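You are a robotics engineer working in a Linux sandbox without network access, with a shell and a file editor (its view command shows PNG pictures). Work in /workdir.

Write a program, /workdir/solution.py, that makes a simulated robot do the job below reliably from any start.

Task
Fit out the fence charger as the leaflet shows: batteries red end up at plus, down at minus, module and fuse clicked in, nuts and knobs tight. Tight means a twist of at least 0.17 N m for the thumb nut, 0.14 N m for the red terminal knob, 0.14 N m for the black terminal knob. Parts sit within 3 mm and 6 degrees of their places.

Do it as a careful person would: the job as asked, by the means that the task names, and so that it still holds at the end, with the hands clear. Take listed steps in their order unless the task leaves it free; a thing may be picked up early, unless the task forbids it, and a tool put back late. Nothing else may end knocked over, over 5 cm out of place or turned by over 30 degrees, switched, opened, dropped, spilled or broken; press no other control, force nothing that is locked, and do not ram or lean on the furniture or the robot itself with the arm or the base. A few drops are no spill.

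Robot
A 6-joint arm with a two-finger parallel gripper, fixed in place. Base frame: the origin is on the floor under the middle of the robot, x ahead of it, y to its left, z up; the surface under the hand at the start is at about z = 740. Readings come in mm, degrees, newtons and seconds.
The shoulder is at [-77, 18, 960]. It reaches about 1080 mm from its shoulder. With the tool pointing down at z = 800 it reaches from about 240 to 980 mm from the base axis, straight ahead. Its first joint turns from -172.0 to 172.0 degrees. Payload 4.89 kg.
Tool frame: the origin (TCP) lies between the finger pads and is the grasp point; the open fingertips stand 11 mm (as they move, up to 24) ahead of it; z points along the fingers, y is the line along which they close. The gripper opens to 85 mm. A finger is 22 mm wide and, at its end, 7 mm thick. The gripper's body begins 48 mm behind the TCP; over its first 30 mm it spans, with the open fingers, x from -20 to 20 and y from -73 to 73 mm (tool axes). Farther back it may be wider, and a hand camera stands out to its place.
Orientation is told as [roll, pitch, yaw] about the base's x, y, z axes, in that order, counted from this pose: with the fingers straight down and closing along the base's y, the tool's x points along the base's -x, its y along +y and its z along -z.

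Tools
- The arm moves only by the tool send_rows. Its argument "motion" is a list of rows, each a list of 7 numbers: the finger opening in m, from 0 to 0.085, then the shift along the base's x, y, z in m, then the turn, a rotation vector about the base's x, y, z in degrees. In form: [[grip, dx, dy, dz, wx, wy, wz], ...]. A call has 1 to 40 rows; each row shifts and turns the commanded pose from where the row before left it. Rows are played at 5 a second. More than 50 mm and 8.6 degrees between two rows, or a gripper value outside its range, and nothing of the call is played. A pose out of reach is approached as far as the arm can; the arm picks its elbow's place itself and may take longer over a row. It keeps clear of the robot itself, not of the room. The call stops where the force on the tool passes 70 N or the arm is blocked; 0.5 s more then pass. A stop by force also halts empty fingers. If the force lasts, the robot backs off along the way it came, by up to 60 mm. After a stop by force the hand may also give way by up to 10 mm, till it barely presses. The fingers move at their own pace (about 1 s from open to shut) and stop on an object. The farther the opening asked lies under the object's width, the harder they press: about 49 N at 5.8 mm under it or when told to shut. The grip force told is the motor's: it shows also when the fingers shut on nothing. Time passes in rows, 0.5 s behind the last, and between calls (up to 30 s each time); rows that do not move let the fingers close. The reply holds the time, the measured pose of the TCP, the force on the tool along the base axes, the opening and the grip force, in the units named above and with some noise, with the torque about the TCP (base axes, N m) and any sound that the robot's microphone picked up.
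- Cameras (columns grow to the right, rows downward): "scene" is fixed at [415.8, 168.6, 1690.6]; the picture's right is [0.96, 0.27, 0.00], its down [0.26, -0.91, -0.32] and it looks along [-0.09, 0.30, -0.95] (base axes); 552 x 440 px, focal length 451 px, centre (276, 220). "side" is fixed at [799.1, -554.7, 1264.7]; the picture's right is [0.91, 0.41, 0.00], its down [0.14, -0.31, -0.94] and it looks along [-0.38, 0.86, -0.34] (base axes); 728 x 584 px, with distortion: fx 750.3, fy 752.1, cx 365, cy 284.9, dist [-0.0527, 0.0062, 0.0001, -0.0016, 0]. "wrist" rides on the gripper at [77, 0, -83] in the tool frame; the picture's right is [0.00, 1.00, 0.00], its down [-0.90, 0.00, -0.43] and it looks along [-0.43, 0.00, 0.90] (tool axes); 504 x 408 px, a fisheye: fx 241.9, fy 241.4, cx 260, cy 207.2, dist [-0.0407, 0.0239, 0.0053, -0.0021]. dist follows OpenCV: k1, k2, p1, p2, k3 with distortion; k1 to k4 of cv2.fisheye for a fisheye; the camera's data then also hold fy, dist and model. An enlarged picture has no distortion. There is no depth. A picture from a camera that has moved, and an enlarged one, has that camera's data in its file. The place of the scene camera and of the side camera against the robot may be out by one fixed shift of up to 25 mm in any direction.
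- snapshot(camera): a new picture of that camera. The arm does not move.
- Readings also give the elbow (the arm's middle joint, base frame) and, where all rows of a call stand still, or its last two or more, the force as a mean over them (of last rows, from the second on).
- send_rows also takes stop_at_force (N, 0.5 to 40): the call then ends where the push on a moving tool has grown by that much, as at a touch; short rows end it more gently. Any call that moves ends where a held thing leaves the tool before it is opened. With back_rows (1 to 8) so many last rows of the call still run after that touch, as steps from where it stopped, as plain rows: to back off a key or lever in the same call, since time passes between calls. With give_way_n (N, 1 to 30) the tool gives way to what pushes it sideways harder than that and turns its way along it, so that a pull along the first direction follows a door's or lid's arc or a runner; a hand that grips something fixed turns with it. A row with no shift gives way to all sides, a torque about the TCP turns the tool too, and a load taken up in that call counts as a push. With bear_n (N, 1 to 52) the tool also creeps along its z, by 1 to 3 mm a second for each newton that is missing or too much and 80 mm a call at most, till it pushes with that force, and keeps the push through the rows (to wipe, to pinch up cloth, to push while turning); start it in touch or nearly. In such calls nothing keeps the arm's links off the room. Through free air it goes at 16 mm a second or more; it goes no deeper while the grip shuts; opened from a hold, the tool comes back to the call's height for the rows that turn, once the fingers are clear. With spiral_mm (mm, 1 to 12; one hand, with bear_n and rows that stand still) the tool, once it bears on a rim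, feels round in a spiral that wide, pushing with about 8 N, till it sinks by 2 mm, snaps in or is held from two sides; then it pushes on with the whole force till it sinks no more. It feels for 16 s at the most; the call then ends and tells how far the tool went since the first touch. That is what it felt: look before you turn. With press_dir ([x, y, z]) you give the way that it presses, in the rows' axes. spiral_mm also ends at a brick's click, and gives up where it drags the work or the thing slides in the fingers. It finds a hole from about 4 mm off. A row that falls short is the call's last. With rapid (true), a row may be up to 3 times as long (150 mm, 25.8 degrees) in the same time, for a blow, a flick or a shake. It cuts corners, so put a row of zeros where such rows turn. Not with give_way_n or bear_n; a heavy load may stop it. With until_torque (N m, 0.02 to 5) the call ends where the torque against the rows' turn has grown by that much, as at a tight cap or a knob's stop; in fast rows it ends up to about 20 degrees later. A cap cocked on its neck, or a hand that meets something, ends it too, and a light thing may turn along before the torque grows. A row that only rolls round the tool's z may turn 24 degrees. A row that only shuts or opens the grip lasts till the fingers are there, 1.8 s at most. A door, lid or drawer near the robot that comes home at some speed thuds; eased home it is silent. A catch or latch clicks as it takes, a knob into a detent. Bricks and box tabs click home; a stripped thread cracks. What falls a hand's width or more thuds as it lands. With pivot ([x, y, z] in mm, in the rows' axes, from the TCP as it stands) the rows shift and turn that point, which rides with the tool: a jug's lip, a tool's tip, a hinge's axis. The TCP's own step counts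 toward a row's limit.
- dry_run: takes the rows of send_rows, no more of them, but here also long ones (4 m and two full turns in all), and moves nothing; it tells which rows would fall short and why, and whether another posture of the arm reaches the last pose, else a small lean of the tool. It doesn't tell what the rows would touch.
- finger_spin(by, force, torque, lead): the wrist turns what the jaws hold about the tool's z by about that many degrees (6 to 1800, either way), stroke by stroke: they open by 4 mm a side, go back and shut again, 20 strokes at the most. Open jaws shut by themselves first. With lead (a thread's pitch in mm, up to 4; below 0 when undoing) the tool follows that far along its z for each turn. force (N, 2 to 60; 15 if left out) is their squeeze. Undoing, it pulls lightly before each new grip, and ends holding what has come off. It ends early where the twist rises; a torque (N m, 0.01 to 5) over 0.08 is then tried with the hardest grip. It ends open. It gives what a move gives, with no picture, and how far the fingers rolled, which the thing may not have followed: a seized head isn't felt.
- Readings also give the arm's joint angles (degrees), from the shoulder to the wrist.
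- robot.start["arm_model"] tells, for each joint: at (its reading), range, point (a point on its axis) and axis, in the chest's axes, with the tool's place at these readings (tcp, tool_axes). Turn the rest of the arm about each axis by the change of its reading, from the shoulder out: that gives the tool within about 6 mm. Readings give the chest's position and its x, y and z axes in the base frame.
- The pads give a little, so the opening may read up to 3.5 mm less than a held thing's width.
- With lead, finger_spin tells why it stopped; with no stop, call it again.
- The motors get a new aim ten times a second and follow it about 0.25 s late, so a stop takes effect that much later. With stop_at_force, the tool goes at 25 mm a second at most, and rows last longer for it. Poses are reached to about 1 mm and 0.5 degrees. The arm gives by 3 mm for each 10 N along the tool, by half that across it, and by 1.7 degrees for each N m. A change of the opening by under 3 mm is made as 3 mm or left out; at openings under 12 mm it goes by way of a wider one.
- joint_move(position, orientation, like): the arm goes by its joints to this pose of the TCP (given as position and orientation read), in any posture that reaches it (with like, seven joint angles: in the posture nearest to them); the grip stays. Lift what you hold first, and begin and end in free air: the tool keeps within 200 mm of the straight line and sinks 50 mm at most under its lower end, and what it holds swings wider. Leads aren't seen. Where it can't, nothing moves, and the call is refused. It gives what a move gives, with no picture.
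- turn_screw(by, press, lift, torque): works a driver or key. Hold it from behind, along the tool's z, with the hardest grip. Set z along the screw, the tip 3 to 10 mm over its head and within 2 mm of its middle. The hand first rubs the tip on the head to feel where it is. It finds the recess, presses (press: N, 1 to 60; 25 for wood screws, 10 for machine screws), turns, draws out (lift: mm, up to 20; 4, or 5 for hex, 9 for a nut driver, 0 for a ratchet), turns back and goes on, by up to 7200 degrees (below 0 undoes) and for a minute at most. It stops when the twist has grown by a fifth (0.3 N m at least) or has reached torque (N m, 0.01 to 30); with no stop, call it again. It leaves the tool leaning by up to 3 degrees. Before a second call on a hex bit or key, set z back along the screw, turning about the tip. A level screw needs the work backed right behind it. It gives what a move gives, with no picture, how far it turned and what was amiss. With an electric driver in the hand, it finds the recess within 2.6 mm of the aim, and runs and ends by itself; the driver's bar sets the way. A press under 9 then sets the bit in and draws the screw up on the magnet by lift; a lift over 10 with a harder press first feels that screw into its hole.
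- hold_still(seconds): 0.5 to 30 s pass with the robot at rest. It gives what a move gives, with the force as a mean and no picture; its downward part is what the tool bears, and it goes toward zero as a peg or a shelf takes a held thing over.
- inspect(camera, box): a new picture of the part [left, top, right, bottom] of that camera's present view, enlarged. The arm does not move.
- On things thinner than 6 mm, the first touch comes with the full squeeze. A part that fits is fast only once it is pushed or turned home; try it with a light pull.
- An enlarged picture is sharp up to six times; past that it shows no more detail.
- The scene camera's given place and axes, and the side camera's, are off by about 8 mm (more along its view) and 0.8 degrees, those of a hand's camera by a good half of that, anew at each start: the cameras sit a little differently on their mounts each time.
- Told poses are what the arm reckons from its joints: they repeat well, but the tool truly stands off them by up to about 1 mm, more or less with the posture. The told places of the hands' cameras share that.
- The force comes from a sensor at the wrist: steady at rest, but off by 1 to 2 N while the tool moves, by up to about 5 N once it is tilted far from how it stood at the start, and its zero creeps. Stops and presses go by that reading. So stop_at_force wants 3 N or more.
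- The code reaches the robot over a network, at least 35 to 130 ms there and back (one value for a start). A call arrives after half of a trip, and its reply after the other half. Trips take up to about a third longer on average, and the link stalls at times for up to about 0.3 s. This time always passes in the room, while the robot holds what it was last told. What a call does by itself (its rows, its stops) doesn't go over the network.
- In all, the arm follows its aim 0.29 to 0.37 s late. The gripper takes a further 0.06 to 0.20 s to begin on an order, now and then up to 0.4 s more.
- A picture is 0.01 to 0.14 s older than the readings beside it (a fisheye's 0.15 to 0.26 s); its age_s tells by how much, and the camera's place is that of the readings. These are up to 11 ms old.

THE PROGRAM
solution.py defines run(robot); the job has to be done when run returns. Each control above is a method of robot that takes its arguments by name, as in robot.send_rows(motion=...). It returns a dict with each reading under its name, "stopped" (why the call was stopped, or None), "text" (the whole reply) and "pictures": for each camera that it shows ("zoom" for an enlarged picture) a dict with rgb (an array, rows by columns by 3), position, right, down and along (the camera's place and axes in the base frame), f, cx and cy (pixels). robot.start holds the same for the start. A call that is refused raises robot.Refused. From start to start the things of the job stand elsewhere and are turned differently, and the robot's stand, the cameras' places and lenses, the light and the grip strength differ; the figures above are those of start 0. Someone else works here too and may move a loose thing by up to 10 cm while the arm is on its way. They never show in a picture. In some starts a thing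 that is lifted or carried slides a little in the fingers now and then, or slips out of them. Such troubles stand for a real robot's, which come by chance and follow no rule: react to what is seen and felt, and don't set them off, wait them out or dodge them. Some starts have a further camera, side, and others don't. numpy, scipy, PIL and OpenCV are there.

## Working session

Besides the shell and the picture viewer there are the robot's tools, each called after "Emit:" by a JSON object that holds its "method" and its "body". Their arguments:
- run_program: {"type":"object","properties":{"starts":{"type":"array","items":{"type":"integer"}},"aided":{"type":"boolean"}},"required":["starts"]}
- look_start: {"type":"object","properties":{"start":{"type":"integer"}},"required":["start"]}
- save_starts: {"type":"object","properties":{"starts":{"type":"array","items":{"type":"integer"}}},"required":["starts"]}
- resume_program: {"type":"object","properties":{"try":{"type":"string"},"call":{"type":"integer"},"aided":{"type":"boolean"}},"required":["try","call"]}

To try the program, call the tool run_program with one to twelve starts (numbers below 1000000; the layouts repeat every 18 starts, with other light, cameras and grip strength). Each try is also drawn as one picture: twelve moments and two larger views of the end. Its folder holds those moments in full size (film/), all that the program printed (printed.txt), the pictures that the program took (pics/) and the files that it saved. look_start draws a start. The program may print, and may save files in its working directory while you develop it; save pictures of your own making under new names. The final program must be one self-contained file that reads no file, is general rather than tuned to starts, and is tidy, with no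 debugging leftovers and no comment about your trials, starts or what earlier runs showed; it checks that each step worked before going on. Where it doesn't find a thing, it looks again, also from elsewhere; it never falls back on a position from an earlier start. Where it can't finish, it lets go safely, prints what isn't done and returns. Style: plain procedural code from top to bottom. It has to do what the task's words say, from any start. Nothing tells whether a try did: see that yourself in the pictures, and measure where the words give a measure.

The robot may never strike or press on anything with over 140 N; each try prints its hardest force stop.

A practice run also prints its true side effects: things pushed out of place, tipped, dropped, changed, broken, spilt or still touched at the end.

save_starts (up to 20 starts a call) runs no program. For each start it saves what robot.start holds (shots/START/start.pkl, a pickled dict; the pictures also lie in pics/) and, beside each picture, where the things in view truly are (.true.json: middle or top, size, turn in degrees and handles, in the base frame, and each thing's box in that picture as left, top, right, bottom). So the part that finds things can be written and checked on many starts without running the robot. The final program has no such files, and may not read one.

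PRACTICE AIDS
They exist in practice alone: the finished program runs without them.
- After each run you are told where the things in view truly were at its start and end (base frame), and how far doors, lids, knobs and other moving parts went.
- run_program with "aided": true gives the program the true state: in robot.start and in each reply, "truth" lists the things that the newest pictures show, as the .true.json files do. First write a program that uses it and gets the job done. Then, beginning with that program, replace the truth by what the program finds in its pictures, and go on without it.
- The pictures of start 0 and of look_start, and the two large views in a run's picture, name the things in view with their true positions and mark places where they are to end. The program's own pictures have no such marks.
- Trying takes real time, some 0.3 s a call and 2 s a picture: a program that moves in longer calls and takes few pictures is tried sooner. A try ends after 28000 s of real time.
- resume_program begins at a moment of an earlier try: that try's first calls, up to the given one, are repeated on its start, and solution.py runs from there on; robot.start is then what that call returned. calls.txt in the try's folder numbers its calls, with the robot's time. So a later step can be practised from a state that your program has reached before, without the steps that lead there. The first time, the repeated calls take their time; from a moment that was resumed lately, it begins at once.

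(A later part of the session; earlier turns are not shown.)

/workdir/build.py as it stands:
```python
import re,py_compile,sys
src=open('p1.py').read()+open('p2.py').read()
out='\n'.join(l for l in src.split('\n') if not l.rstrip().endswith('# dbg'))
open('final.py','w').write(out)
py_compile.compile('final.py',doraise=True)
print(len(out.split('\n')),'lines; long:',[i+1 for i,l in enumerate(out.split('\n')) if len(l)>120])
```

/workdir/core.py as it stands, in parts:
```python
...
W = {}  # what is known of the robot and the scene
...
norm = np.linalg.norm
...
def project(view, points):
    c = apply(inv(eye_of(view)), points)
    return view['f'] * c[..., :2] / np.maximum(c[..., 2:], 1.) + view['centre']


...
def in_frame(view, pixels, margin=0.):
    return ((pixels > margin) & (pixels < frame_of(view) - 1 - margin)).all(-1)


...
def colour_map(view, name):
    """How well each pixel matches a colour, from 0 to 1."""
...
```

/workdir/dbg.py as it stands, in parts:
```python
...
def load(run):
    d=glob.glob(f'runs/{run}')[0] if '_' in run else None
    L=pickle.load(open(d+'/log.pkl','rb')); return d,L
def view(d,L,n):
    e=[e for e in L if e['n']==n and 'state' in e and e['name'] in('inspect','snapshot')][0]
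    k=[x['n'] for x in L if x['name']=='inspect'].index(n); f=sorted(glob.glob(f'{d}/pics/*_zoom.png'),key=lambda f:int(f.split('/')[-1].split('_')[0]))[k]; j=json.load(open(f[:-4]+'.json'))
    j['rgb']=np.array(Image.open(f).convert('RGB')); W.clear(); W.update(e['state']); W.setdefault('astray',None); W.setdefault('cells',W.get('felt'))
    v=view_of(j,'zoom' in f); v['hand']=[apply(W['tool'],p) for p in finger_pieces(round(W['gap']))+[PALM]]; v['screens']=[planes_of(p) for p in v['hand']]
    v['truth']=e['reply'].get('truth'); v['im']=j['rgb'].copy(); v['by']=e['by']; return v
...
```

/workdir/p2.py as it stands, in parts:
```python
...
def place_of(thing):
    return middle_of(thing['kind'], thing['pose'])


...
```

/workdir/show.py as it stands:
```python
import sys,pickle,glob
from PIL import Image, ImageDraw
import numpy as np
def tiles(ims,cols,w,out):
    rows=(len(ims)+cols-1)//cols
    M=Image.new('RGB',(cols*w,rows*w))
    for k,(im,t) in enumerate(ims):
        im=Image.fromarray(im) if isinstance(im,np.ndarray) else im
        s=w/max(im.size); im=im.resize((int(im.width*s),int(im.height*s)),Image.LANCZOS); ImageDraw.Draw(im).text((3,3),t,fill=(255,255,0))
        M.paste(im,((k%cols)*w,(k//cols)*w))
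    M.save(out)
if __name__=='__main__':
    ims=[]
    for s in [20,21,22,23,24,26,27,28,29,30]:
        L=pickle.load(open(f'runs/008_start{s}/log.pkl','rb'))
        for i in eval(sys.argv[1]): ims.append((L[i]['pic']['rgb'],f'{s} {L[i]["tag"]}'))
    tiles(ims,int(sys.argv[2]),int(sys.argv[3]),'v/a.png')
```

```bash
cd /workdir && python - <<'E'
from dbg import *
d,L=load('028_start433'); last=None
for e in L:
    tr=e.get('reply',{}).get('truth') or []
    f=[t for t in tr if 'fuse' in json.dumps(t,default=str)]
    if f and 'by' in e:
        m={k:v for k,v in f[0].items() if 'middle' in k or 'turn' in k}
        if m!=last: print(e['n'],e['by'][-3:],'fuse',m,'tcp',e['reply'].get('position'))
        last=m
print('near the fuse',[(e['n'],e['reply']['position']) for e in L if 'by' in e and 'position' in e['reply'] and norm(np.array(e['reply']['position'])-[422,383,744])<160])
print('largest force',max(norm(e['reply']['wrist_force']) for e in L if 'by' in e and 'wrist_force' in e['reply']))
d,L=load('026_start433')
print([ (e['n'],[ (t['kind'],place_of(t).round()) for t in e['state']['things'] if t['kind']in('fuse','black knob')]) for e in L if 'state' in e and e['n'] in (277,320,571)])
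E
```

```text
1 ['go', 'go', 'send'] fuse {} tcp [272.4, 472.3, 895.1]
near the fuse [(14, [370.8, 392.4, 847.4]), (16, [370.4, 391.7, 828.5]), (17, [369.7, 390.7, 828.6]), (18, [370.4, 391.6, 827.5]), (19, [369.7, 391.5, 795.9]), (20, [369.8, 391.5, 796.0]), (21, [369.8, 391.4, 792.2]), (22, [369.7, 391.5, 792.2]), (23, [369.5, 391.2, 801.3]), (24, [369.8, 391.2, 849.4])]
largest force 3.4219877264537346
[(277, [('fuse', array([426., 378., 745.])), ('black knob', array([342., 404., 753.]))]), (320, [('fuse', array([427., 381., 745.])), ('black knob', array([348., 267., 753.]))])]
```

```bash
cd /workdir && python - <<'E'
from dbg import *
d,L=load('028_start433')
for e in L:
    if e['name']!='inspect': continue
    v=view(d,L,e['n']); out=[]
    for p in ([422,383,746.],[465,307,746.]):
        u=project(v,np.array(p))
        if in_frame(v,u,6): out.append(round(float(cv2.blur(colour_map(v,'yellow'),(7,7))[int(u[1])-6:int(u[1])+7,int(u[0])-6:int(u[0])+7].max()),1))
        else: out.append(None)
    if any(o is not None for o in out): print(e['n'],e['by'][-3],out,W['tool'][:3,3].round(),end=' | ')
E
```

```text
3 refind_case [0.5, None] [ 277.  607. 1075.] | 5 survey [0.1, 0.0] [ 256.  452. 1105.] | 7 confirmed [0.8, 0.0] [299. 380. 970.] | 9 examine [1.0, 0.0] [272. 388. 912.] | 11 examine [0.8, None] [297. 364. 912.] | 13 examine [0.9, 0.0] [294. 388. 912.] | 26 set_down [0.0, 0.0] [ 22. 470. 852.] | 37 examine [0.0, 0.0] [ 20. 554. 928.] | 53 refind_case [0.0, None] [ 250.  622. 1076.] | 
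```

```bash
cd /workdir && python build.py && cp final.py final_v3.py && cp final.py solution.py && grep -n "print(" solution.py && grep -nE "open\(|pickle|truth|dbg|import " solution.py; python -m pyflakes solution.py 2>/dev/null | head; cat > pol.py <<'E'
import glob,json,sys,numpy as np
from PIL import Image
from show import tiles
ims=[]
for d in sorted(glob.glob(f'runs/{sys.argv[1]}_*')):
    fs=sorted(glob.glob(d+'/pics/*_zoom.json'),key=lambda f:int(f.split('/')[-1].split('_')[0]))
    pick=None
    for f in fs[8:]:
        j=json.load(open(f))
        if abs(j['position'][2]-1158)<12:
            im=Image.open(f[:-5]+'.png').convert('RGB'); w,h=im.size; im=im.crop((int(.24*w),int(.34*h),int(.76*w),int(.66*h)))
            a=np.array(im).astype(float)+6
            if ((a[...,2]/a[...,0]>1.45)&(a[...,2]/a[...,1]>1.15)).mean()>.004: pick=im
    ims.append((pick.resize((330,int(330*pick.size[1]/pick.size[0]))),d[-3:]) if pick else (Image.new('RGB',(330,200)),d[-3:]))
out=Image.new('RGB',(330*4,205*((len(ims)+3)//4)))
from PIL import ImageDraw
for i,(im,t) in enumerate(ims):
    out.paste(im,(330*(i%4),205*(i//4))); ImageDraw.Draw(out).text((330*(i%4)+3,205*(i//4)+2),t,fill=(255,255,0))
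out.save('v/a.png')
E
```

```text
1751 lines; long: []
1604:            print(f'The {kind} is tightened to {twist:.2f} N m.')
1716:            print(f'Trying again: {trouble}.')
1743:        print(f'Stopped: {trouble}.')
1749:        print(f'The hand stays where it is: {trouble}.')
1750:    print('Not done: ' + ', '.join(missing()) if missing() else 'Done: the fence charger is fitted out.')
7:import functools
8:import itertools
10:import cv2
11:import numpy as np
12:from scipy.optimize import least_squares
13:from scipy.spatial import ConvexHull
14:from scipy.spatial.transform import Rotation
```

Emit:
{"method": "run_program", "body": {"starts": [504,505,506,507,508,509,510,511,512,513,514,515]}}

```text
start 504: the program ran to its end; ended at 1008 s after 550 calls; force stops 0; side effects: none; picture: runs/030_start504/film.png
truly, at the start (base frame, mm): fence charger case middle [393.0, 506.0, 785.0], turned -46.0 degrees; battery middle [114.0, 713.0, 762.0], turned -45.0 degrees; battery middle [153.0, 672.0, 762.0], turned -45.0 degrees; battery middle [192.0, 633.0, 762.0], turned -45.0 degrees; battery middle [179.0, 778.0, 762.0], turned -45.0 degrees; battery middle [219.0, 738.0, 762.0], turned -45.0 degrees; battery middle [257.0, 698.0, 762.0], turned -45.0 degrees; battery cover middle [456.0, 234.0, 761.0], turned 145.0 degrees; thumb nut middle [149.0, 567.0, 747.0], turned -100.0 degrees; thumb nut middle [215.0, 529.0, 747.0], turned -35.0 degrees; red terminal knob middle [231.0, 434.0, 751.0], turned 68.0 degrees; black terminal knob middle [319.0, 424.0, 751.0], turned 8.0 degrees; pulse module middle [548.0, 535.0, 755.0], turned 50.0 degrees; blade fuse middle [523.0, 346.0, 762.0], turned -45.0 degrees; pillar middle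 [852.0, 194.0, 834.0], turned -45.0 degrees
truly, at the end (base frame, mm): fence charger case middle [393.0, 506.0, 785.0], turned -46.0 degrees; battery middle [401.0, 532.0, 779.0], turned 170.0 degrees; battery middle [301.0, 567.0, 779.0], turned 143.0 degrees; battery middle [368.0, 566.0, 779.0], turned 140.0 degrees; battery middle [334.0, 533.0, 779.0], turned -168.0 degrees; battery middle [336.0, 601.0, 779.0], turned 101.0 degrees; battery middle [367.0, 499.0, 779.0], turned 128.0 degrees; battery cover middle [352.0, 550.0, 809.0], turned -46.0 degrees; thumb nut middle [298.0, 604.0, 821.0], turned -127.0 degrees; thumb nut middle [404.0, 495.0, 821.0], turned -66.0 degrees; red terminal knob middle [411.0, 432.0, 799.0], turned 73.0 degrees; black terminal knob middle [450.0, 392.0, 799.0], turned -3.0 degrees; pulse module middle [497.0, 444.0, 802.0], turned 134.0 degrees; blade fuse middle [459.0, 483.0, 795.0], turned -47.0 degrees; leaflet middle [607.0, 714.0, 873.0], turned -43.0 degrees
The nut is tightened to 0.29 N m.
The nut is tightened to 0.30 N m.
The red knob is tightened to 0.24 N m.
The black knob is tightened to 0.26 N m.
Done: the fence charger is fitted out.

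start 505: the program ran to its end; ended at 1295 s after 679 calls; force stops 0; side effects: none; picture: runs/030_start505/film.png
truly, at the start (base frame, mm): fence charger case middle [282.0, 615.0, 785.0], turned 122.0 degrees; battery middle [8.0, 819.0, 762.0], turned -45.0 degrees; battery middle [47.0, 778.0, 762.0], turned -45.0 degrees; battery middle [86.0, 739.0, 762.0], turned -45.0 degrees; battery middle [73.0, 884.0, 762.0], turned -45.0 degrees; battery middle [113.0, 844.0, 762.0], turned -45.0 degrees; battery middle [151.0, 804.0, 762.0], turned -45.0 degrees; battery cover middle [579.0, 353.0, 761.0], turned -98.0 degrees; thumb nut middle [151.0, 488.0, 747.0], turned -83.0 degrees; thumb nut middle [182.0, 451.0, 747.0], turned -44.0 degrees; red terminal knob middle [239.0, 457.0, 751.0], turned 20.0 degrees; black terminal knob middle [342.0, 404.0, 751.0], turned -21.0 degrees; pulse module middle [504.0, 562.0, 755.0], turned -136.0 degrees; blade fuse middle [422.0, 383.0, 744.0], turned 56.0 degrees; tree spindle middle [668.0, 173.0, 854.0], turned -45.0 degrees; pillar middle [746.0, 301.0, 834.0], turned -45.0 degrees
truly, at the end (base frame, mm): fence charger case middle [281.0, 615.0, 785.0], turned 122.0 degrees; battery middle [267.0, 592.0, 779.0], turned 151.0 degrees; battery middle [357.0, 537.0, 779.0], turned 166.0 degrees; battery middle [307.0, 616.0, 779.0], turned -168.0 degrees; battery middle [332.0, 576.0, 779.0], turned 166.0 degrees; battery middle [317.0, 512.0, 779.0], turned 135.0 degrees; battery middle [292.0, 552.0, 779.0], turned 163.0 degrees; battery cover middle [313.0, 563.0, 809.0], turned -58.0 degrees; thumb nut middle [272.0, 628.0, 821.0], turned -103.0 degrees; thumb nut middle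 [353.0, 499.0, 821.0], turned -103.0 degrees; red terminal knob middle [278.0, 691.0, 799.0], turned 21.0 degrees; black terminal knob middle [248.0, 738.0, 799.0], turned 3.0 degrees; pulse module middle [191.0, 697.0, 802.0], turned 122.0 degrees; blade fuse middle [220.0, 651.0, 794.0], turned 122.0 degrees; leaflet middle [489.0, 811.0, 873.0], turned -39.0 degrees
Trying again: the cover is no longer where it was.
The nut is tightened to 0.28 N m.
The nut is tightened to 0.34 N m.
The red knob is tightened to 0.42 N m.
The black knob is tightened to 0.26 N m.
Done: the fence charger is fitted out.

start 506: the program ran to its end; ended at 982 s after 456 calls; force stops 0; side effects: none; picture: runs/030_start506/film.png
truly, at the start (base frame, mm): fence charger case middle [325.0, 657.0, 785.0], turned -49.0 degrees; battery middle [79.0, 890.0, 762.0], turned -45.0 degrees; battery middle [117.0, 849.0, 762.0], turned -45.0 degrees; battery middle [157.0, 809.0, 762.0], turned -45.0 degrees; battery middle [144.0, 955.0, 762.0], turned -45.0 degrees; battery middle [184.0, 915.0, 762.0], turned -45.0 degrees; battery middle [222.0, 874.0, 762.0], turned -45.0 degrees; battery cover middle [570.0, 415.0, 761.0], turned -120.0 degrees; thumb nut middle [127.0, 691.0, 747.0], turned -65.0 degrees; thumb nut middle [215.0, 484.0, 747.0], turned -95.0 degrees; red terminal knob middle [214.0, 567.0, 751.0], turned 139.0 degrees; black terminal knob middle [304.0, 492.0, 751.0], turned -48.0 degrees; pulse module middle [530.0, 566.0, 770.0], turned -45.0 degrees; blade fuse middle [431.0, 482.0, 744.0], turned -123.0 degrees
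truly, at the end (base frame, mm): fence charger case middle [325.0, 657.0, 785.0], turned -50.0 degrees; battery middle [273.0, 753.0, 779.0], turned -112.0 degrees; battery middle [238.0, 723.0, 779.0], turned 157.0 degrees; battery middle [305.0, 718.0, 779.0], turned 142.0 degrees; battery middle [268.0, 687.0, 779.0], turned 180.0 degrees; battery middle [335.0, 683.0, 779.0], turned 172.0 degrees; battery middle [298.0, 652.0, 779.0], turned 143.0 degrees; battery cover middle [287.0, 702.0, 809.0], turned 131.0 degrees; thumb nut middle [336.0, 645.0, 821.0], turned -117.0 degrees; thumb nut middle [237.0, 760.0, 821.0], turned -104.0 degrees; red terminal knob middle [214.0, 567.0, 751.0], turned 139.0 degrees; black terminal knob middle [304.0, 492.0, 751.0], turned -48.0 degrees; pulse module middle [530.0, 566.0, 770.0], turned -45.0 degrees; blade fuse middle [431.0, 482.0, 744.0], turned -123.0 degrees; leaflet middle [610.0, 768.0, 873.0], turned -45.0 degrees
Trying again: the cover slipped out of the fingers.
Trying again: the nut slipped out of the fingers.
The nut is tightened to 0.29 N m.
The nut is tightened to 0.28 N m.
Stopped: no loose module is to be seen.
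Not done: module, fuse, red knob, black knob

start 507: the program ran to its end; ended at 1201 s after 639 calls; force stops 0; side effects: none; picture: runs/030_start507/film.png
truly, at the start (base frame, mm): fence charger case middle [397.0, 645.0, 785.0], turned -39.0 degrees; battery middle [79.0, 819.0, 762.0], turned -45.0 degrees; battery middle [117.0, 778.0, 762.0], turned -45.0 degrees; battery middle [157.0, 739.0, 762.0], turned -45.0 degrees; battery middle [144.0, 884.0, 762.0], turned -45.0 degrees; battery middle [184.0, 844.0, 762.0], turned -45.0 degrees; battery middle [222.0, 804.0, 762.0], turned -45.0 degrees; battery cover middle [632.0, 340.0, 761.0], turned -14.0 degrees; thumb nut middle [217.0, 653.0, 747.0], turned 94.0 degrees; thumb nut middle [256.0, 609.0, 747.0], turned -117.0 degrees; red terminal knob middle [261.0, 537.0, 751.0], turned -159.0 degrees; black terminal knob middle [393.0, 471.0, 751.0], turned 37.0 degrees; pulse module middle [530.0, 495.0, 770.0], turned -45.0 degrees; blade fuse middle [395.0, 386.0, 744.0], turned -169.0 degrees; tree spindle middle [739.0, 173.0, 854.0], turned -45.0 degrees; pillar middle [817.0, 300.0, 834.0], turned -45.0 degrees
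truly, at the end (base frame, mm): fence charger case middle [397.0, 644.0, 785.0], turned -39.0 degrees; battery middle [328.0, 729.0, 779.0], turned -159.0 degrees; battery middle [299.0, 693.0, 779.0], turned 156.0 degrees; battery middle [365.0, 700.0, 779.0], turned -173.0 degrees; battery middle [336.0, 663.0, 779.0], turned -175.0 degrees; battery middle [402.0, 671.0, 779.0], turned 170.0 degrees; battery middle [372.0, 634.0, 779.0], turned 139.0 degrees; battery cover middle [350.0, 682.0, 809.0], turned 141.0 degrees; thumb nut middle [291.0, 729.0, 821.0], turned 30.0 degrees; thumb nut middle [409.0, 634.0, 821.0], turned -138.0 degrees; red terminal knob middle [424.0, 573.0, 799.0], turned -160.0 degrees; black terminal knob middle [468.0, 538.0, 799.0], turned 30.0 degrees; pulse module middle [508.0, 596.0, 802.0], turned -38.0 degrees; blade fuse middle [465.0, 630.0, 794.0], turned -39.0 degrees; leaflet middle [539.0, 791.0, 873.0], turned -44.0 degrees
The nut is tightened to 0.32 N m.
Trying again: the nut is no longer where it was.
The nut is tightened to 0.29 N m.
Trying again: the fuse has to be taken another way.
The red knob is tightened to 0.25 N m.
The black knob is tightened to 0.25 N m.
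Done: the fence charger is fitted out.

start 508: the program ran to its end; ended at 1283 s after 629 calls; force stops 0; side effects: none; picture: runs/030_start508/film.png
truly, at the start (base frame, mm): fence charger case middle [326.0, 634.0, 785.0], turned -41.0 degrees; battery middle [44.0, 784.0, 762.0], turned -45.0 degrees; battery middle [82.0, 743.0, 762.0], turned -45.0 degrees; battery middle [122.0, 703.0, 762.0], turned -45.0 degrees; battery middle [109.0, 849.0, 762.0], turned -45.0 degrees; battery middle [148.0, 809.0, 762.0], turned -45.0 degrees; battery middle [187.0, 768.0, 762.0], turned -45.0 degrees; battery cover middle [470.0, 230.0, 761.0], turned 46.0 degrees; thumb nut middle [148.0, 617.0, 747.0], turned 18.0 degrees; thumb nut middle [235.0, 539.0, 747.0], turned -70.0 degrees; red terminal knob middle [279.0, 457.0, 751.0], turned -74.0 degrees; black terminal knob middle [241.0, 405.0, 751.0], turned -32.0 degrees; pulse module middle [560.0, 500.0, 755.0], turned 38.0 degrees; blade fuse middle [453.0, 417.0, 762.0], turned -45.0 degrees; tree spindle middle [704.0, 138.0, 854.0], turned -45.0 degrees
truly, at the end (base frame, mm): fence charger case middle [325.0, 635.0, 785.0], turned -41.0 degrees; battery middle [259.0, 722.0, 779.0], turned -145.0 degrees; battery middle [229.0, 687.0, 779.0], turned 150.0 degrees; battery middle [296.0, 692.0, 779.0], turned 149.0 degrees; battery middle [264.0, 657.0, 779.0], turned -180.0 degrees; battery middle [330.0, 661.0, 779.0], turned 167.0 degrees; battery middle [300.0, 626.0, 779.0], turned 146.0 degrees; battery cover middle [280.0, 674.0, 809.0], turned 139.0 degrees; thumb nut middle [223.0, 724.0, 821.0], turned -18.0 degrees; thumb nut middle [337.0, 624.0, 821.0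], turned -93.0 degrees; red terminal knob middle [350.0, 563.0, 799.0], turned -62.0 degrees; black terminal knob middle [393.0, 526.0, 799.0], turned -30.0 degrees; pulse module middle [435.0, 582.0, 802.0], turned 139.0 degrees; blade fuse middle [393.0, 619.0, 795.0], turned 138.0 degrees; leaflet middle [529.0, 796.0, 873.0], turned -40.0 degrees
The nut is tightened to 0.30 N m.
The nut is tightened to 0.29 N m.
Trying again: the fingers did not get hold of the module.
Trying again: the fingers did not get hold of the module.
Trying again: the fingers did not get hold of the module.
The red knob is tightened to 0.25 N m.
The black knob is tightened to 0.40 N m.
Done: the fence charger is fitted out.

start 509: the program ran to its end; ended at 1226 s after 637 calls; force stops 0; side effects: none; picture: runs/030_start509/film.png
truly, at the start (base frame, mm): fence charger case middle [588.0, 258.0, 785.0], turned 108.0 degrees; battery middle [535.0, 573.0, 762.0], turned -90.0 degrees; battery middle [533.0, 517.0, 762.0], turned -90.0 degrees; battery middle [533.0, 461.0, 762.0], turned -90.0 degrees; battery middle [627.0, 573.0, 762.0], turned -90.0 degrees; battery middle [627.0, 517.0, 762.0], turned -90.0 degrees; battery middle [625.0, 461.0, 762.0], turned -90.0 degrees; battery cover middle [455.0, -177.0, 761.0], turned -46.0 degrees; thumb nut middle [449.0, 327.0, 747.0], turned -140.0 degrees; thumb nut middle [398.0, 304.0, 747.0], turned 91.0 degrees; red terminal knob middle [392.0, 212.0, 751.0], turned 24.0 degrees; black terminal knob middle [453.0, 23.0, 751.0], turned 129.0 degrees; pulse module middle [671.0, -57.0, 755.0], turned 180.0 degrees; blade fuse middle [556.0, -42.0, 744.0], turned -66.0 degrees; leaflet middle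 [869.0, 146.0, 873.0], turned -87.0 degrees
truly, at the end (base frame, mm): fence charger case middle [587.0, 258.0, 785.0], turned 108.0 degrees; battery middle [568.0, 239.0, 779.0], turned 105.0 degrees; battery middle [613.0, 254.0, 779.0], turned 67.0 degrees; battery middle [642.0, 164.0, 779.0], turned 156.0 degrees; battery middle [627.0, 209.0, 779.0], turned 153.0 degrees; battery middle [599.0, 149.0, 779.0], turned 47.0 degrees; battery middle [583.0, 193.0, 779.0], turned 138.0 degrees; battery cover middle [605.0, 201.0, 809.0], turned -72.0 degrees; thumb nut middle [629.0, 129.0, 821.0], turned -168.0 degrees; thumb nut middle [582.0, 274.0, 821.0], turned 72.0 degrees; red terminal knob middle [602.0, 333.0, 799.0], turned 29.0 degrees; black terminal knob middle [584.0, 386.0, 799.0], turned 160.0 degrees; pulse module middle [519.0, 359.0, 802.0], turned -72.0 degrees; blade fuse middle [537.0, 307.0, 794.0], turned 108.0 degrees; leaflet middle [869.0, 146.0, 873.0], turned -87.0 degrees
Trying again: the cover slipped out of the fingers.
The nut is tightened to 0.31 N m.
The nut is tightened to 0.29 N m.
The red knob is tightened to 0.23 N m.
The black knob is tightened to 0.24 N m.
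Done: the fence charger is fitted out.

start 510: the program ran to its end; ended at 1156 s after 619 calls; force stops 0; side effects: none; picture: runs/030_start510/film.png
truly, at the start (base frame, mm): fence charger case middle [613.0, 201.0, 785.0], turned -82.0 degrees; battery middle [535.0, 523.0, 762.0], turned -90.0 degrees; battery middle [533.0, 467.0, 762.0], turned -90.0 degrees; battery middle [533.0, 411.0, 762.0], turned -90.0 degrees; battery middle [627.0, 523.0, 762.0], turned -90.0 degrees; battery middle [627.0, 467.0, 762.0], turned -90.0 degrees; battery middle [625.0, 411.0, 762.0], turned -90.0 degrees; battery cover middle [549.0, -232.0, 761.0], turned -160.0 degrees; thumb nut middle [320.0, 186.0, 747.0], turned -55.0 degrees; thumb nut middle [439.0, 256.0, 747.0], turned 129.0 degrees; red terminal knob middle [471.0, 53.0, 751.0], turned 94.0 degrees; black terminal knob middle [446.0, 134.0, 751.0], turned -72.0 degrees; pulse module middle [696.0, 8.0, 755.0], turned -69.0 degrees; blade fuse middle [491.0, -5.0, 744.0], turned -50.0 degrees; leaflet middle [843.0, 117.0, 873.0], turned -95.0 degrees
truly, at the end (base frame, mm): fence charger case middle [612.0, 201.0, 785.0], turned -82.0 degrees; battery middle [621.0, 311.0, 779.0], turned 170.0 degrees; battery middle [575.0, 304.0, 779.0], turned 102.0 degrees; battery middle [628.0, 264.0, 779.0], turned 101.0 degrees; battery middle [581.0, 258.0, 779.0], turned 155.0 degrees; battery middle [634.0, 218.0, 779.0], turned 140.0 degrees; battery middle [587.0, 211.0, 779.0], turned 95.0 degrees; battery cover middle [603.0, 261.0, 809.0], turned -82.0 degrees; thumb nut middle [614.0, 185.0, 821.0], turned -74.0 degrees; thumb nut middle [594.0, 336.0, 821.0],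 turned 120.0 degrees; red terminal knob middle [583.0, 131.0, 799.0], turned 110.0 degrees; black terminal knob middle [591.0, 75.0, 799.0], turned -72.0 degrees; pulse module middle [660.0, 89.0, 802.0], turned -82.0 degrees; blade fuse middle [652.0, 144.0, 794.0], turned -82.0 degrees; leaflet middle [843.0, 117.0, 873.0], turned -95.0 degrees
The nut is tightened to 0.30 N m.
The nut is tightened to 0.28 N m.
Trying again: the fingers did not get hold of the module.
The red knob is tightened to 0.26 N m.
The black knob is tightened to 0.26 N m.
Done: the fence charger is fitted out.

start 511: the program ran to its end; ended at 1199 s after 594 calls; force stops 0; side effects: none; picture: runs/030_start511/film.png
truly, at the start (base frame, mm): fence charger case middle [394.0, 712.0, 785.0], turned -46.0 degrees; battery middle [114.0, 854.0, 762.0], turned -45.0 degrees; battery middle [153.0, 814.0, 762.0], turned -45.0 degrees; battery middle [192.0, 774.0, 762.0], turned -45.0 degrees; battery middle [179.0, 919.0, 762.0], turned -45.0 degrees; battery middle [219.0, 880.0, 762.0], turned -45.0 degrees; battery middle [257.0, 839.0, 762.0], turned -45.0 degrees; battery cover middle [583.0, 291.0, 761.0], turned 127.0 degrees; thumb nut middle [279.0, 614.0, 747.0], turned 122.0 degrees; thumb nut middle [223.0, 659.0, 747.0], turned 115.0 degrees; red terminal knob middle [349.0, 527.0, 751.0], turned 179.0 degrees; black terminal knob middle [400.0, 431.0, 751.0], turned -96.0 degrees; pulse module middle [663.0, 624.0, 755.0], turned 21.0 degrees; blade fuse middle [577.0, 445.0, 744.0], turned 139.0 degrees
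truly, at the end (base frame, mm): fence charger case middle [393.0, 711.0, 785.0], turned -46.0 degrees; battery middle [336.0, 805.0, 779.0], turned 92.0 degrees; battery middle [302.0, 772.0, 779.0], turned 154.0 degrees; battery middle [369.0, 770.0, 779.0], turned 146.0 degrees; battery middle [336.0, 738.0, 779.0], turned 176.0 degrees; battery middle [401.0, 737.0, 779.0], turned 162.0 degrees; battery middle [367.0, 704.0, 779.0], turned 145.0 degrees; battery cover middle [351.0, 755.0, 809.0], turned -46.0 degrees; thumb nut middle [405.0, 700.0, 821.0], turned 113.0 degrees; thumb nut middle [299.0, 809.0, 821.0], turned 111.0 degrees; red terminal knob middle [412.0, 637.0, 799.0], turned 176.0 degrees; black terminal knob middle [451.0, 597.0, 799.0], turned -99.0 degrees; pulse module middle [498.0, 649.0, 802.0], turned 135.0 degrees; blade fuse middle [460.0, 689.0, 794.0], turned 135.0 degrees; leaflet middle [513.0, 929.0, 873.0], turned -35.0 degrees
The nut is tightened to 0.29 N m.
The nut is tightened to 0.27 N m.
Trying again: the fuse is no longer where it was.
The red knob is tightened to 0.32 N m.
The black knob is tightened to 0.43 N m.
Done: the fence charger is fitted out.

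start 512: the program ran to its end; ended at 1066 s after 551 calls; force stops 0; side effects: none; picture: runs/030_start512/film.png
truly, at the start (base frame, mm): fence charger case middle [287.0, 640.0, 785.0], turned 136.0 degrees; battery middle [8.0, 819.0, 762.0], turned -45.0 degrees; battery middle [47.0, 778.0, 762.0], turned -45.0 degrees; battery middle [86.0, 739.0, 762.0], turned -45.0 degrees; battery middle [73.0, 884.0, 762.0], turned -45.0 degrees; battery middle [113.0, 844.0, 762.0], turned -45.0 degrees; battery middle [151.0, 804.0, 762.0], turned -45.0 degrees; battery cover middle [539.0, 318.0, 761.0], turned -69.0 degrees; thumb nut middle [92.0, 510.0, 747.0], turned -5.0 degrees; thumb nut middle [251.0, 536.0, 747.0], turned -171.0 degrees; red terminal knob middle [329.0, 447.0, 751.0], turned 44.0 degrees; black terminal knob middle [106.0, 439.0, 751.0], turned -22.0 degrees; pulse module middle [460.0, 495.0, 770.0], turned -45.0 degrees; blade fuse middle [359.0, 329.0, 744.0], turned -33.0 degrees; leaflet middle [531.0, 749.0, 873.0], turned -41.0 degrees
truly, at the end (base frame, mm): fence charger case middle [286.0, 641.0, 785.0], turned 136.0 degrees; battery middle [346.0, 617.0, 779.0], turned -179.0 degrees; battery middle [380.0, 584.0, 779.0], turned -180.0 degrees; battery middle [312.0, 649.0, 779.0], turned -166.0 degrees; battery middle [347.0, 550.0, 779.0], turned 149.0 degrees; battery middle [279.0, 616.0, 779.0], turned -167.0 degrees; battery middle [314.0, 583.0, 779.0], turned 151.0 degrees; battery cover middle [330.0, 599.0, 809.0], turned 136.0 degrees; thumb nut middle [275.0, 652.0, 821.0], turned -30.0 degrees; thumb nut middle [384.0, 546.0, 821.0], turned 164.0 degrees; red terminal knob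 middle [265.0, 714.0, 799.0], turned 66.0 degrees; black terminal knob middle [225.0, 753.0, 799.0], turned -15.0 degrees; pulse module middle [180.0, 699.0, 802.0], turned -44.0 degrees; blade fuse middle [219.0, 661.0, 794.0], turned 135.0 degrees; leaflet middle [531.0, 749.0, 873.0], turned -41.0 degrees
The nut is tightened to 0.28 N m.
The nut is tightened to 0.30 N m.
Trying again: the fuse is no longer where it was.
The red knob is tightened to 0.27 N m.
The black knob is tightened to 0.26 N m.
Done: the fence charger is fitted out.

start 513: the program ran to its end; ended at 1313 s after 690 calls; force stops 0; side effects: none; picture: runs/030_start513/film.png
truly, at the start (base frame, mm): fence charger case middle [513.0, 612.0, 785.0], turned -41.0 degrees; battery middle [220.0, 819.0, 762.0], turned -45.0 degrees; battery middle [259.0, 778.0, 762.0], turned -45.0 degrees; battery middle [298.0, 739.0, 762.0], turned -45.0 degrees; battery middle [285.0, 884.0, 762.0], turned -45.0 degrees; battery middle [325.0, 844.0, 762.0], turned -45.0 degrees; battery middle [363.0, 804.0, 762.0], turned -45.0 degrees; battery cover middle [748.0, 306.0, 761.0], turned 157.0 degrees; thumb nut middle [467.0, 510.0, 747.0], turned -50.0 degrees; thumb nut middle [315.0, 550.0, 747.0], turned 21.0 degrees; red terminal knob middle [447.0, 420.0, 751.0], turned -111.0 degrees; black terminal knob middle [487.0, 456.0, 751.0], turned -86.0 degrees; pulse module middle [674.0, 614.0, 755.0], turned -146.0 degrees; blade fuse middle [789.0, 540.0, 744.0], turned -56.0 degrees
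truly, at the end (base frame, mm): fence charger case middle [513.0, 613.0, 785.0], turned -41.0 degrees; battery middle [518.0, 640.0, 779.0], turned -178.0 degrees; battery middle [416.0, 666.0, 779.0], turned 147.0 degrees; battery middle [483.0, 670.0, 779.0], turned 128.0 degrees; battery middle [447.0, 701.0, 779.0], turned 106.0 degrees; battery middle [452.0, 635.0, 779.0], turned -163.0 degrees; battery middle [487.0, 604.0, 779.0], turned 146.0 degrees; battery cover middle [467.0, 653.0, 809.0], turned 139.0 degrees; thumb nut middle [525.0, 603.0, 821.0], turned 76.0 degrees; thumb nut middle [410.0, 702.0, 821.0], turned -3.0 degrees; red terminal knob middle [538.0, 541.0, 799.0], turned -106.0 degrees; black terminal knob middle [580.0, 504.0, 799.0], turned -80.0 degrees; pulse module middle [622.0, 560.0, 802.0], turned 140.0 degrees; blade fuse middle [581.0, 596.0, 794.0], turned 139.0 degrees; leaflet middle [667.0, 859.0, 873.0], turned -39.0 degrees
The nut is tightened to 0.28 N m.
Trying again: the nut slipped out of the fingers.
Trying again: the nut slipped out of the fingers.
The nut is tightened to 0.29 N m.
The red knob is tightened to 0.28 N m.
The black knob is tightened to 0.23 N m.
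Done: the fence charger is fitted out.

start 514: the program ran to its end; ended at 1074 s after 562 calls; force stops 0; side effects: none; picture: runs/030_start514/film.png
truly, at the start (base frame, mm): fence charger case middle [312.0, 578.0, 785.0], turned 135.0 degrees; battery middle [43.0, 784.0, 762.0], turned -45.0 degrees; battery middle [82.0, 743.0, 762.0], turned -45.0 degrees; battery middle [121.0, 703.0, 762.0], turned -45.0 degrees; battery middle [108.0, 849.0, 762.0], turned -45.0 degrees; battery middle [148.0, 809.0, 762.0], turned -45.0 degrees; battery middle [187.0, 768.0, 762.0], turned -45.0 degrees; battery cover middle [612.0, 301.0, 761.0], turned 144.0 degrees; thumb nut middle [44.0, 560.0, 747.0], turned 57.0 degrees; thumb nut middle [166.0, 585.0, 747.0], turned -48.0 degrees; red terminal knob middle [317.0, 422.0, 751.0], turned -55.0 degrees; black terminal knob middle [282.0, 360.0, 751.0], turned 14.0 degrees; pulse module middle [495.0, 460.0, 770.0], turned -45.0 degrees; blade fuse middle [410.0, 337.0, 744.0], turned -35.0 degrees
truly, at the end (base frame, mm): fence charger case middle [311.0, 579.0, 785.0], turned 135.0 degrees; battery middle [369.0, 553.0, 779.0], turned -167.0 degrees; battery middle [404.0, 521.0, 779.0], turned -179.0 degrees; battery middle [337.0, 585.0, 779.0], turned -169.0 degrees; battery middle [371.0, 486.0, 779.0], turned 145.0 degrees; battery middle [303.0, 552.0, 779.0], turned -166.0 degrees; battery middle [337.0, 520.0, 779.0], turned 145.0 degrees; battery cover middle [354.0, 536.0, 809.0], turned -44.0 degrees; thumb nut middle [299.0, 590.0, 821.0], turned 23.0 degrees; thumb nut middle [408.0, 483.0, 821.0], turned -78.0 degrees; red terminal knob middle [290.0, 652.0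, 799.0], turned -34.0 degrees; black terminal knob middle [250.0, 691.0, 799.0], turned 34.0 degrees; pulse module middle [205.0, 638.0, 802.0], turned -44.0 degrees; blade fuse middle [244.0, 599.0, 794.0], turned 136.0 degrees; leaflet middle [567.0, 679.0, 873.0], turned -51.0 degrees
The nut is tightened to 0.29 N m.
The nut is tightened to 0.30 N m.
The red knob is tightened to 0.25 N m.
The black knob is tightened to 0.23 N m.
Done: the fence charger is fitted out.

start 515: the program ran to its end; ended at 1160 s after 582 calls; force stops 0; side effects: none; picture: runs/030_start515/film.png
truly, at the start (base frame, mm): fence charger case middle [419.0, 622.0, 785.0], turned -33.0 degrees; battery middle [114.0, 784.0, 762.0], turned -45.0 degrees; battery middle [153.0, 743.0, 762.0], turned -45.0 degrees; battery middle [192.0, 703.0, 762.0], turned -45.0 degrees; battery middle [179.0, 849.0, 762.0], turned -45.0 degrees; battery middle [219.0, 809.0, 762.0], turned -45.0 degrees; battery middle [257.0, 768.0, 762.0], turned -45.0 degrees; battery cover middle [479.0, 245.0, 761.0], turned -175.0 degrees; thumb nut middle [324.0, 526.0, 747.0], turned -44.0 degrees; thumb nut middle [264.0, 455.0, 747.0], turned -2.0 degrees; red terminal knob middle [274.0, 364.0, 751.0], turned 140.0 degrees; black terminal knob middle [388.0, 453.0, 751.0], turned 177.0 degrees; pulse module middle [638.0, 331.0, 755.0], turned -100.0 degrees; blade fuse middle [523.0, 417.0, 762.0], turned -45.0 degrees
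truly, at the end (base frame, mm): fence charger case middle [418.0, 622.0, 785.0], turned -33.0 degrees; battery middle [420.0, 649.0, 779.0], turned -167.0 degrees; battery middle [316.0, 661.0, 779.0], turned 147.0 degrees; battery middle [382.0, 674.0, 779.0], turned 135.0 degrees; battery middle [355.0, 636.0, 779.0], turned -170.0 degrees; battery middle [342.0, 700.0, 779.0], turned 99.0 degrees; battery middle [395.0, 609.0, 779.0], turned 147.0 degrees; battery cover middle [368.0, 654.0, 809.0], turned 147.0 degrees; thumb nut middle [431.0, 613.0, 821.0], turned -64.0 degrees; thumb nut middle [304.0, 697.0, 821.0], turned -4.0 degrees; red terminal knob middle [452.0, 554.0, 799.0], turned 140.0 degrees; black terminal knob middle [499.0, 523.0, 799.0], turned 177.0 degrees; pulse module middle [534.0, 584.0, 802.0], turned 147.0 degrees; blade fuse middle [488.0, 614.0, 795.0], turned -33.0 degrees; leaflet middle [634.0, 716.0, 873.0], turned -42.0 degrees
Trying again: the fingers did not get hold of the cover.
The nut is tightened to 0.31 N m.
The nut is tightened to 0.30 N m.
The red knob is tightened to 0.29 N m.
The black knob is tightened to 0.27 N m.
Done: the fence charger is fitted out.
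```

```bash
cd /workdir; ls; cmp solution.py final_v3.py && echo same; wc -l final.py; ls runs/030_start506; cat runs/030_start506/printed.txt; ls runs/030_start506/pics | tail -30
```

```text
__pycache__
bores.npy
build.py
cal.pkl
calls.py
caseviews.pkl
chaos_stub.py
core.py
dbg.py
dev.py
drops.pkl
e1.py
e2.py
e3.py
e4.py
e5.py
e6.py
e7.py
e8.py
e9.py
ed.py
exp_drop.py
final.py
final_v1.py
final_v2.py
final_v3.py
geo.py
geo2.py
geo3.py
holds.pkl
hover.pkl
lay.py
lib0.py
mont.py
o1.txt
o2.txt
p1.py
p2.py
pics
pics.py
pol.py
reach.npy
res.py
resume_stub.py
runs
shots
show.py
sim.py
solution.py
start0
stub.py
t1.py
t10.py
t11.py
t12.py
t13.py
t14.py
t2.py
t20.py
t21.py
t22.py
t23.py
t24.py
t25.py
t26.py
t27.py
t28.py
t29.py
t3.py
t30.py
t4.py
t40.py
t41.py
t42.py
t43.py
t44.py
t45.py
t46.py
t47.py
t48.py
t49.py
t5.py
t50.py
t51.py
t52.py
t53.py
t54.py
t6.py
t60.py
t61.py
t62.py
t63.py
t64.py
t65.py
t66.py
t7.py
t70.py
t71.py
t72.py
t73.py
t74.py
t75.py
t76.py
t77.py
t78.py
t79.py
t8.py
t80.py
t81.py
t82.py
t83.py
t84.py
t85.py
t86.py
t87.py
t88.py
t89.py
t9.py
t90.py
t91.py
t92.py
t93.py
t94.py
t95.py
t96.py
t97.py
t98.py
threaded.pkl
v
vis.py
x0.npy
same
1750 final.py
calls.txt
film
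film.png
pics
printed.txt
solution.py
Trying again: the cover slipped out of the fingers.
Trying again: the nut slipped out of the fingers.
The nut is tightened to 0.29 N m.
The nut is tightened to 0.28 N m.
Stopped: no loose module is to be seen.
Not done: module, fuse, red knob, black knob
478_zoom.json
478_zoom.png
480_zoom.json
480_zoom.png
482_zoom.json
482_zoom.png
484_zoom.json
484_zoom.png
486_zoom.json
486_zoom.png
488_zoom.json
488_zoom.png
490_zoom.json
490_zoom.png
492_zoom.json
492_zoom.png
494_zoom.json
494_zoom.png
497_zoom.json
497_zoom.png
499_zoom.json
499_zoom.png
501_zoom.json
501_zoom.png
503_zoom.json
503_zoom.png
505_zoom.json
505_zoom.png
507_zoom.json
507_zoom.png
```

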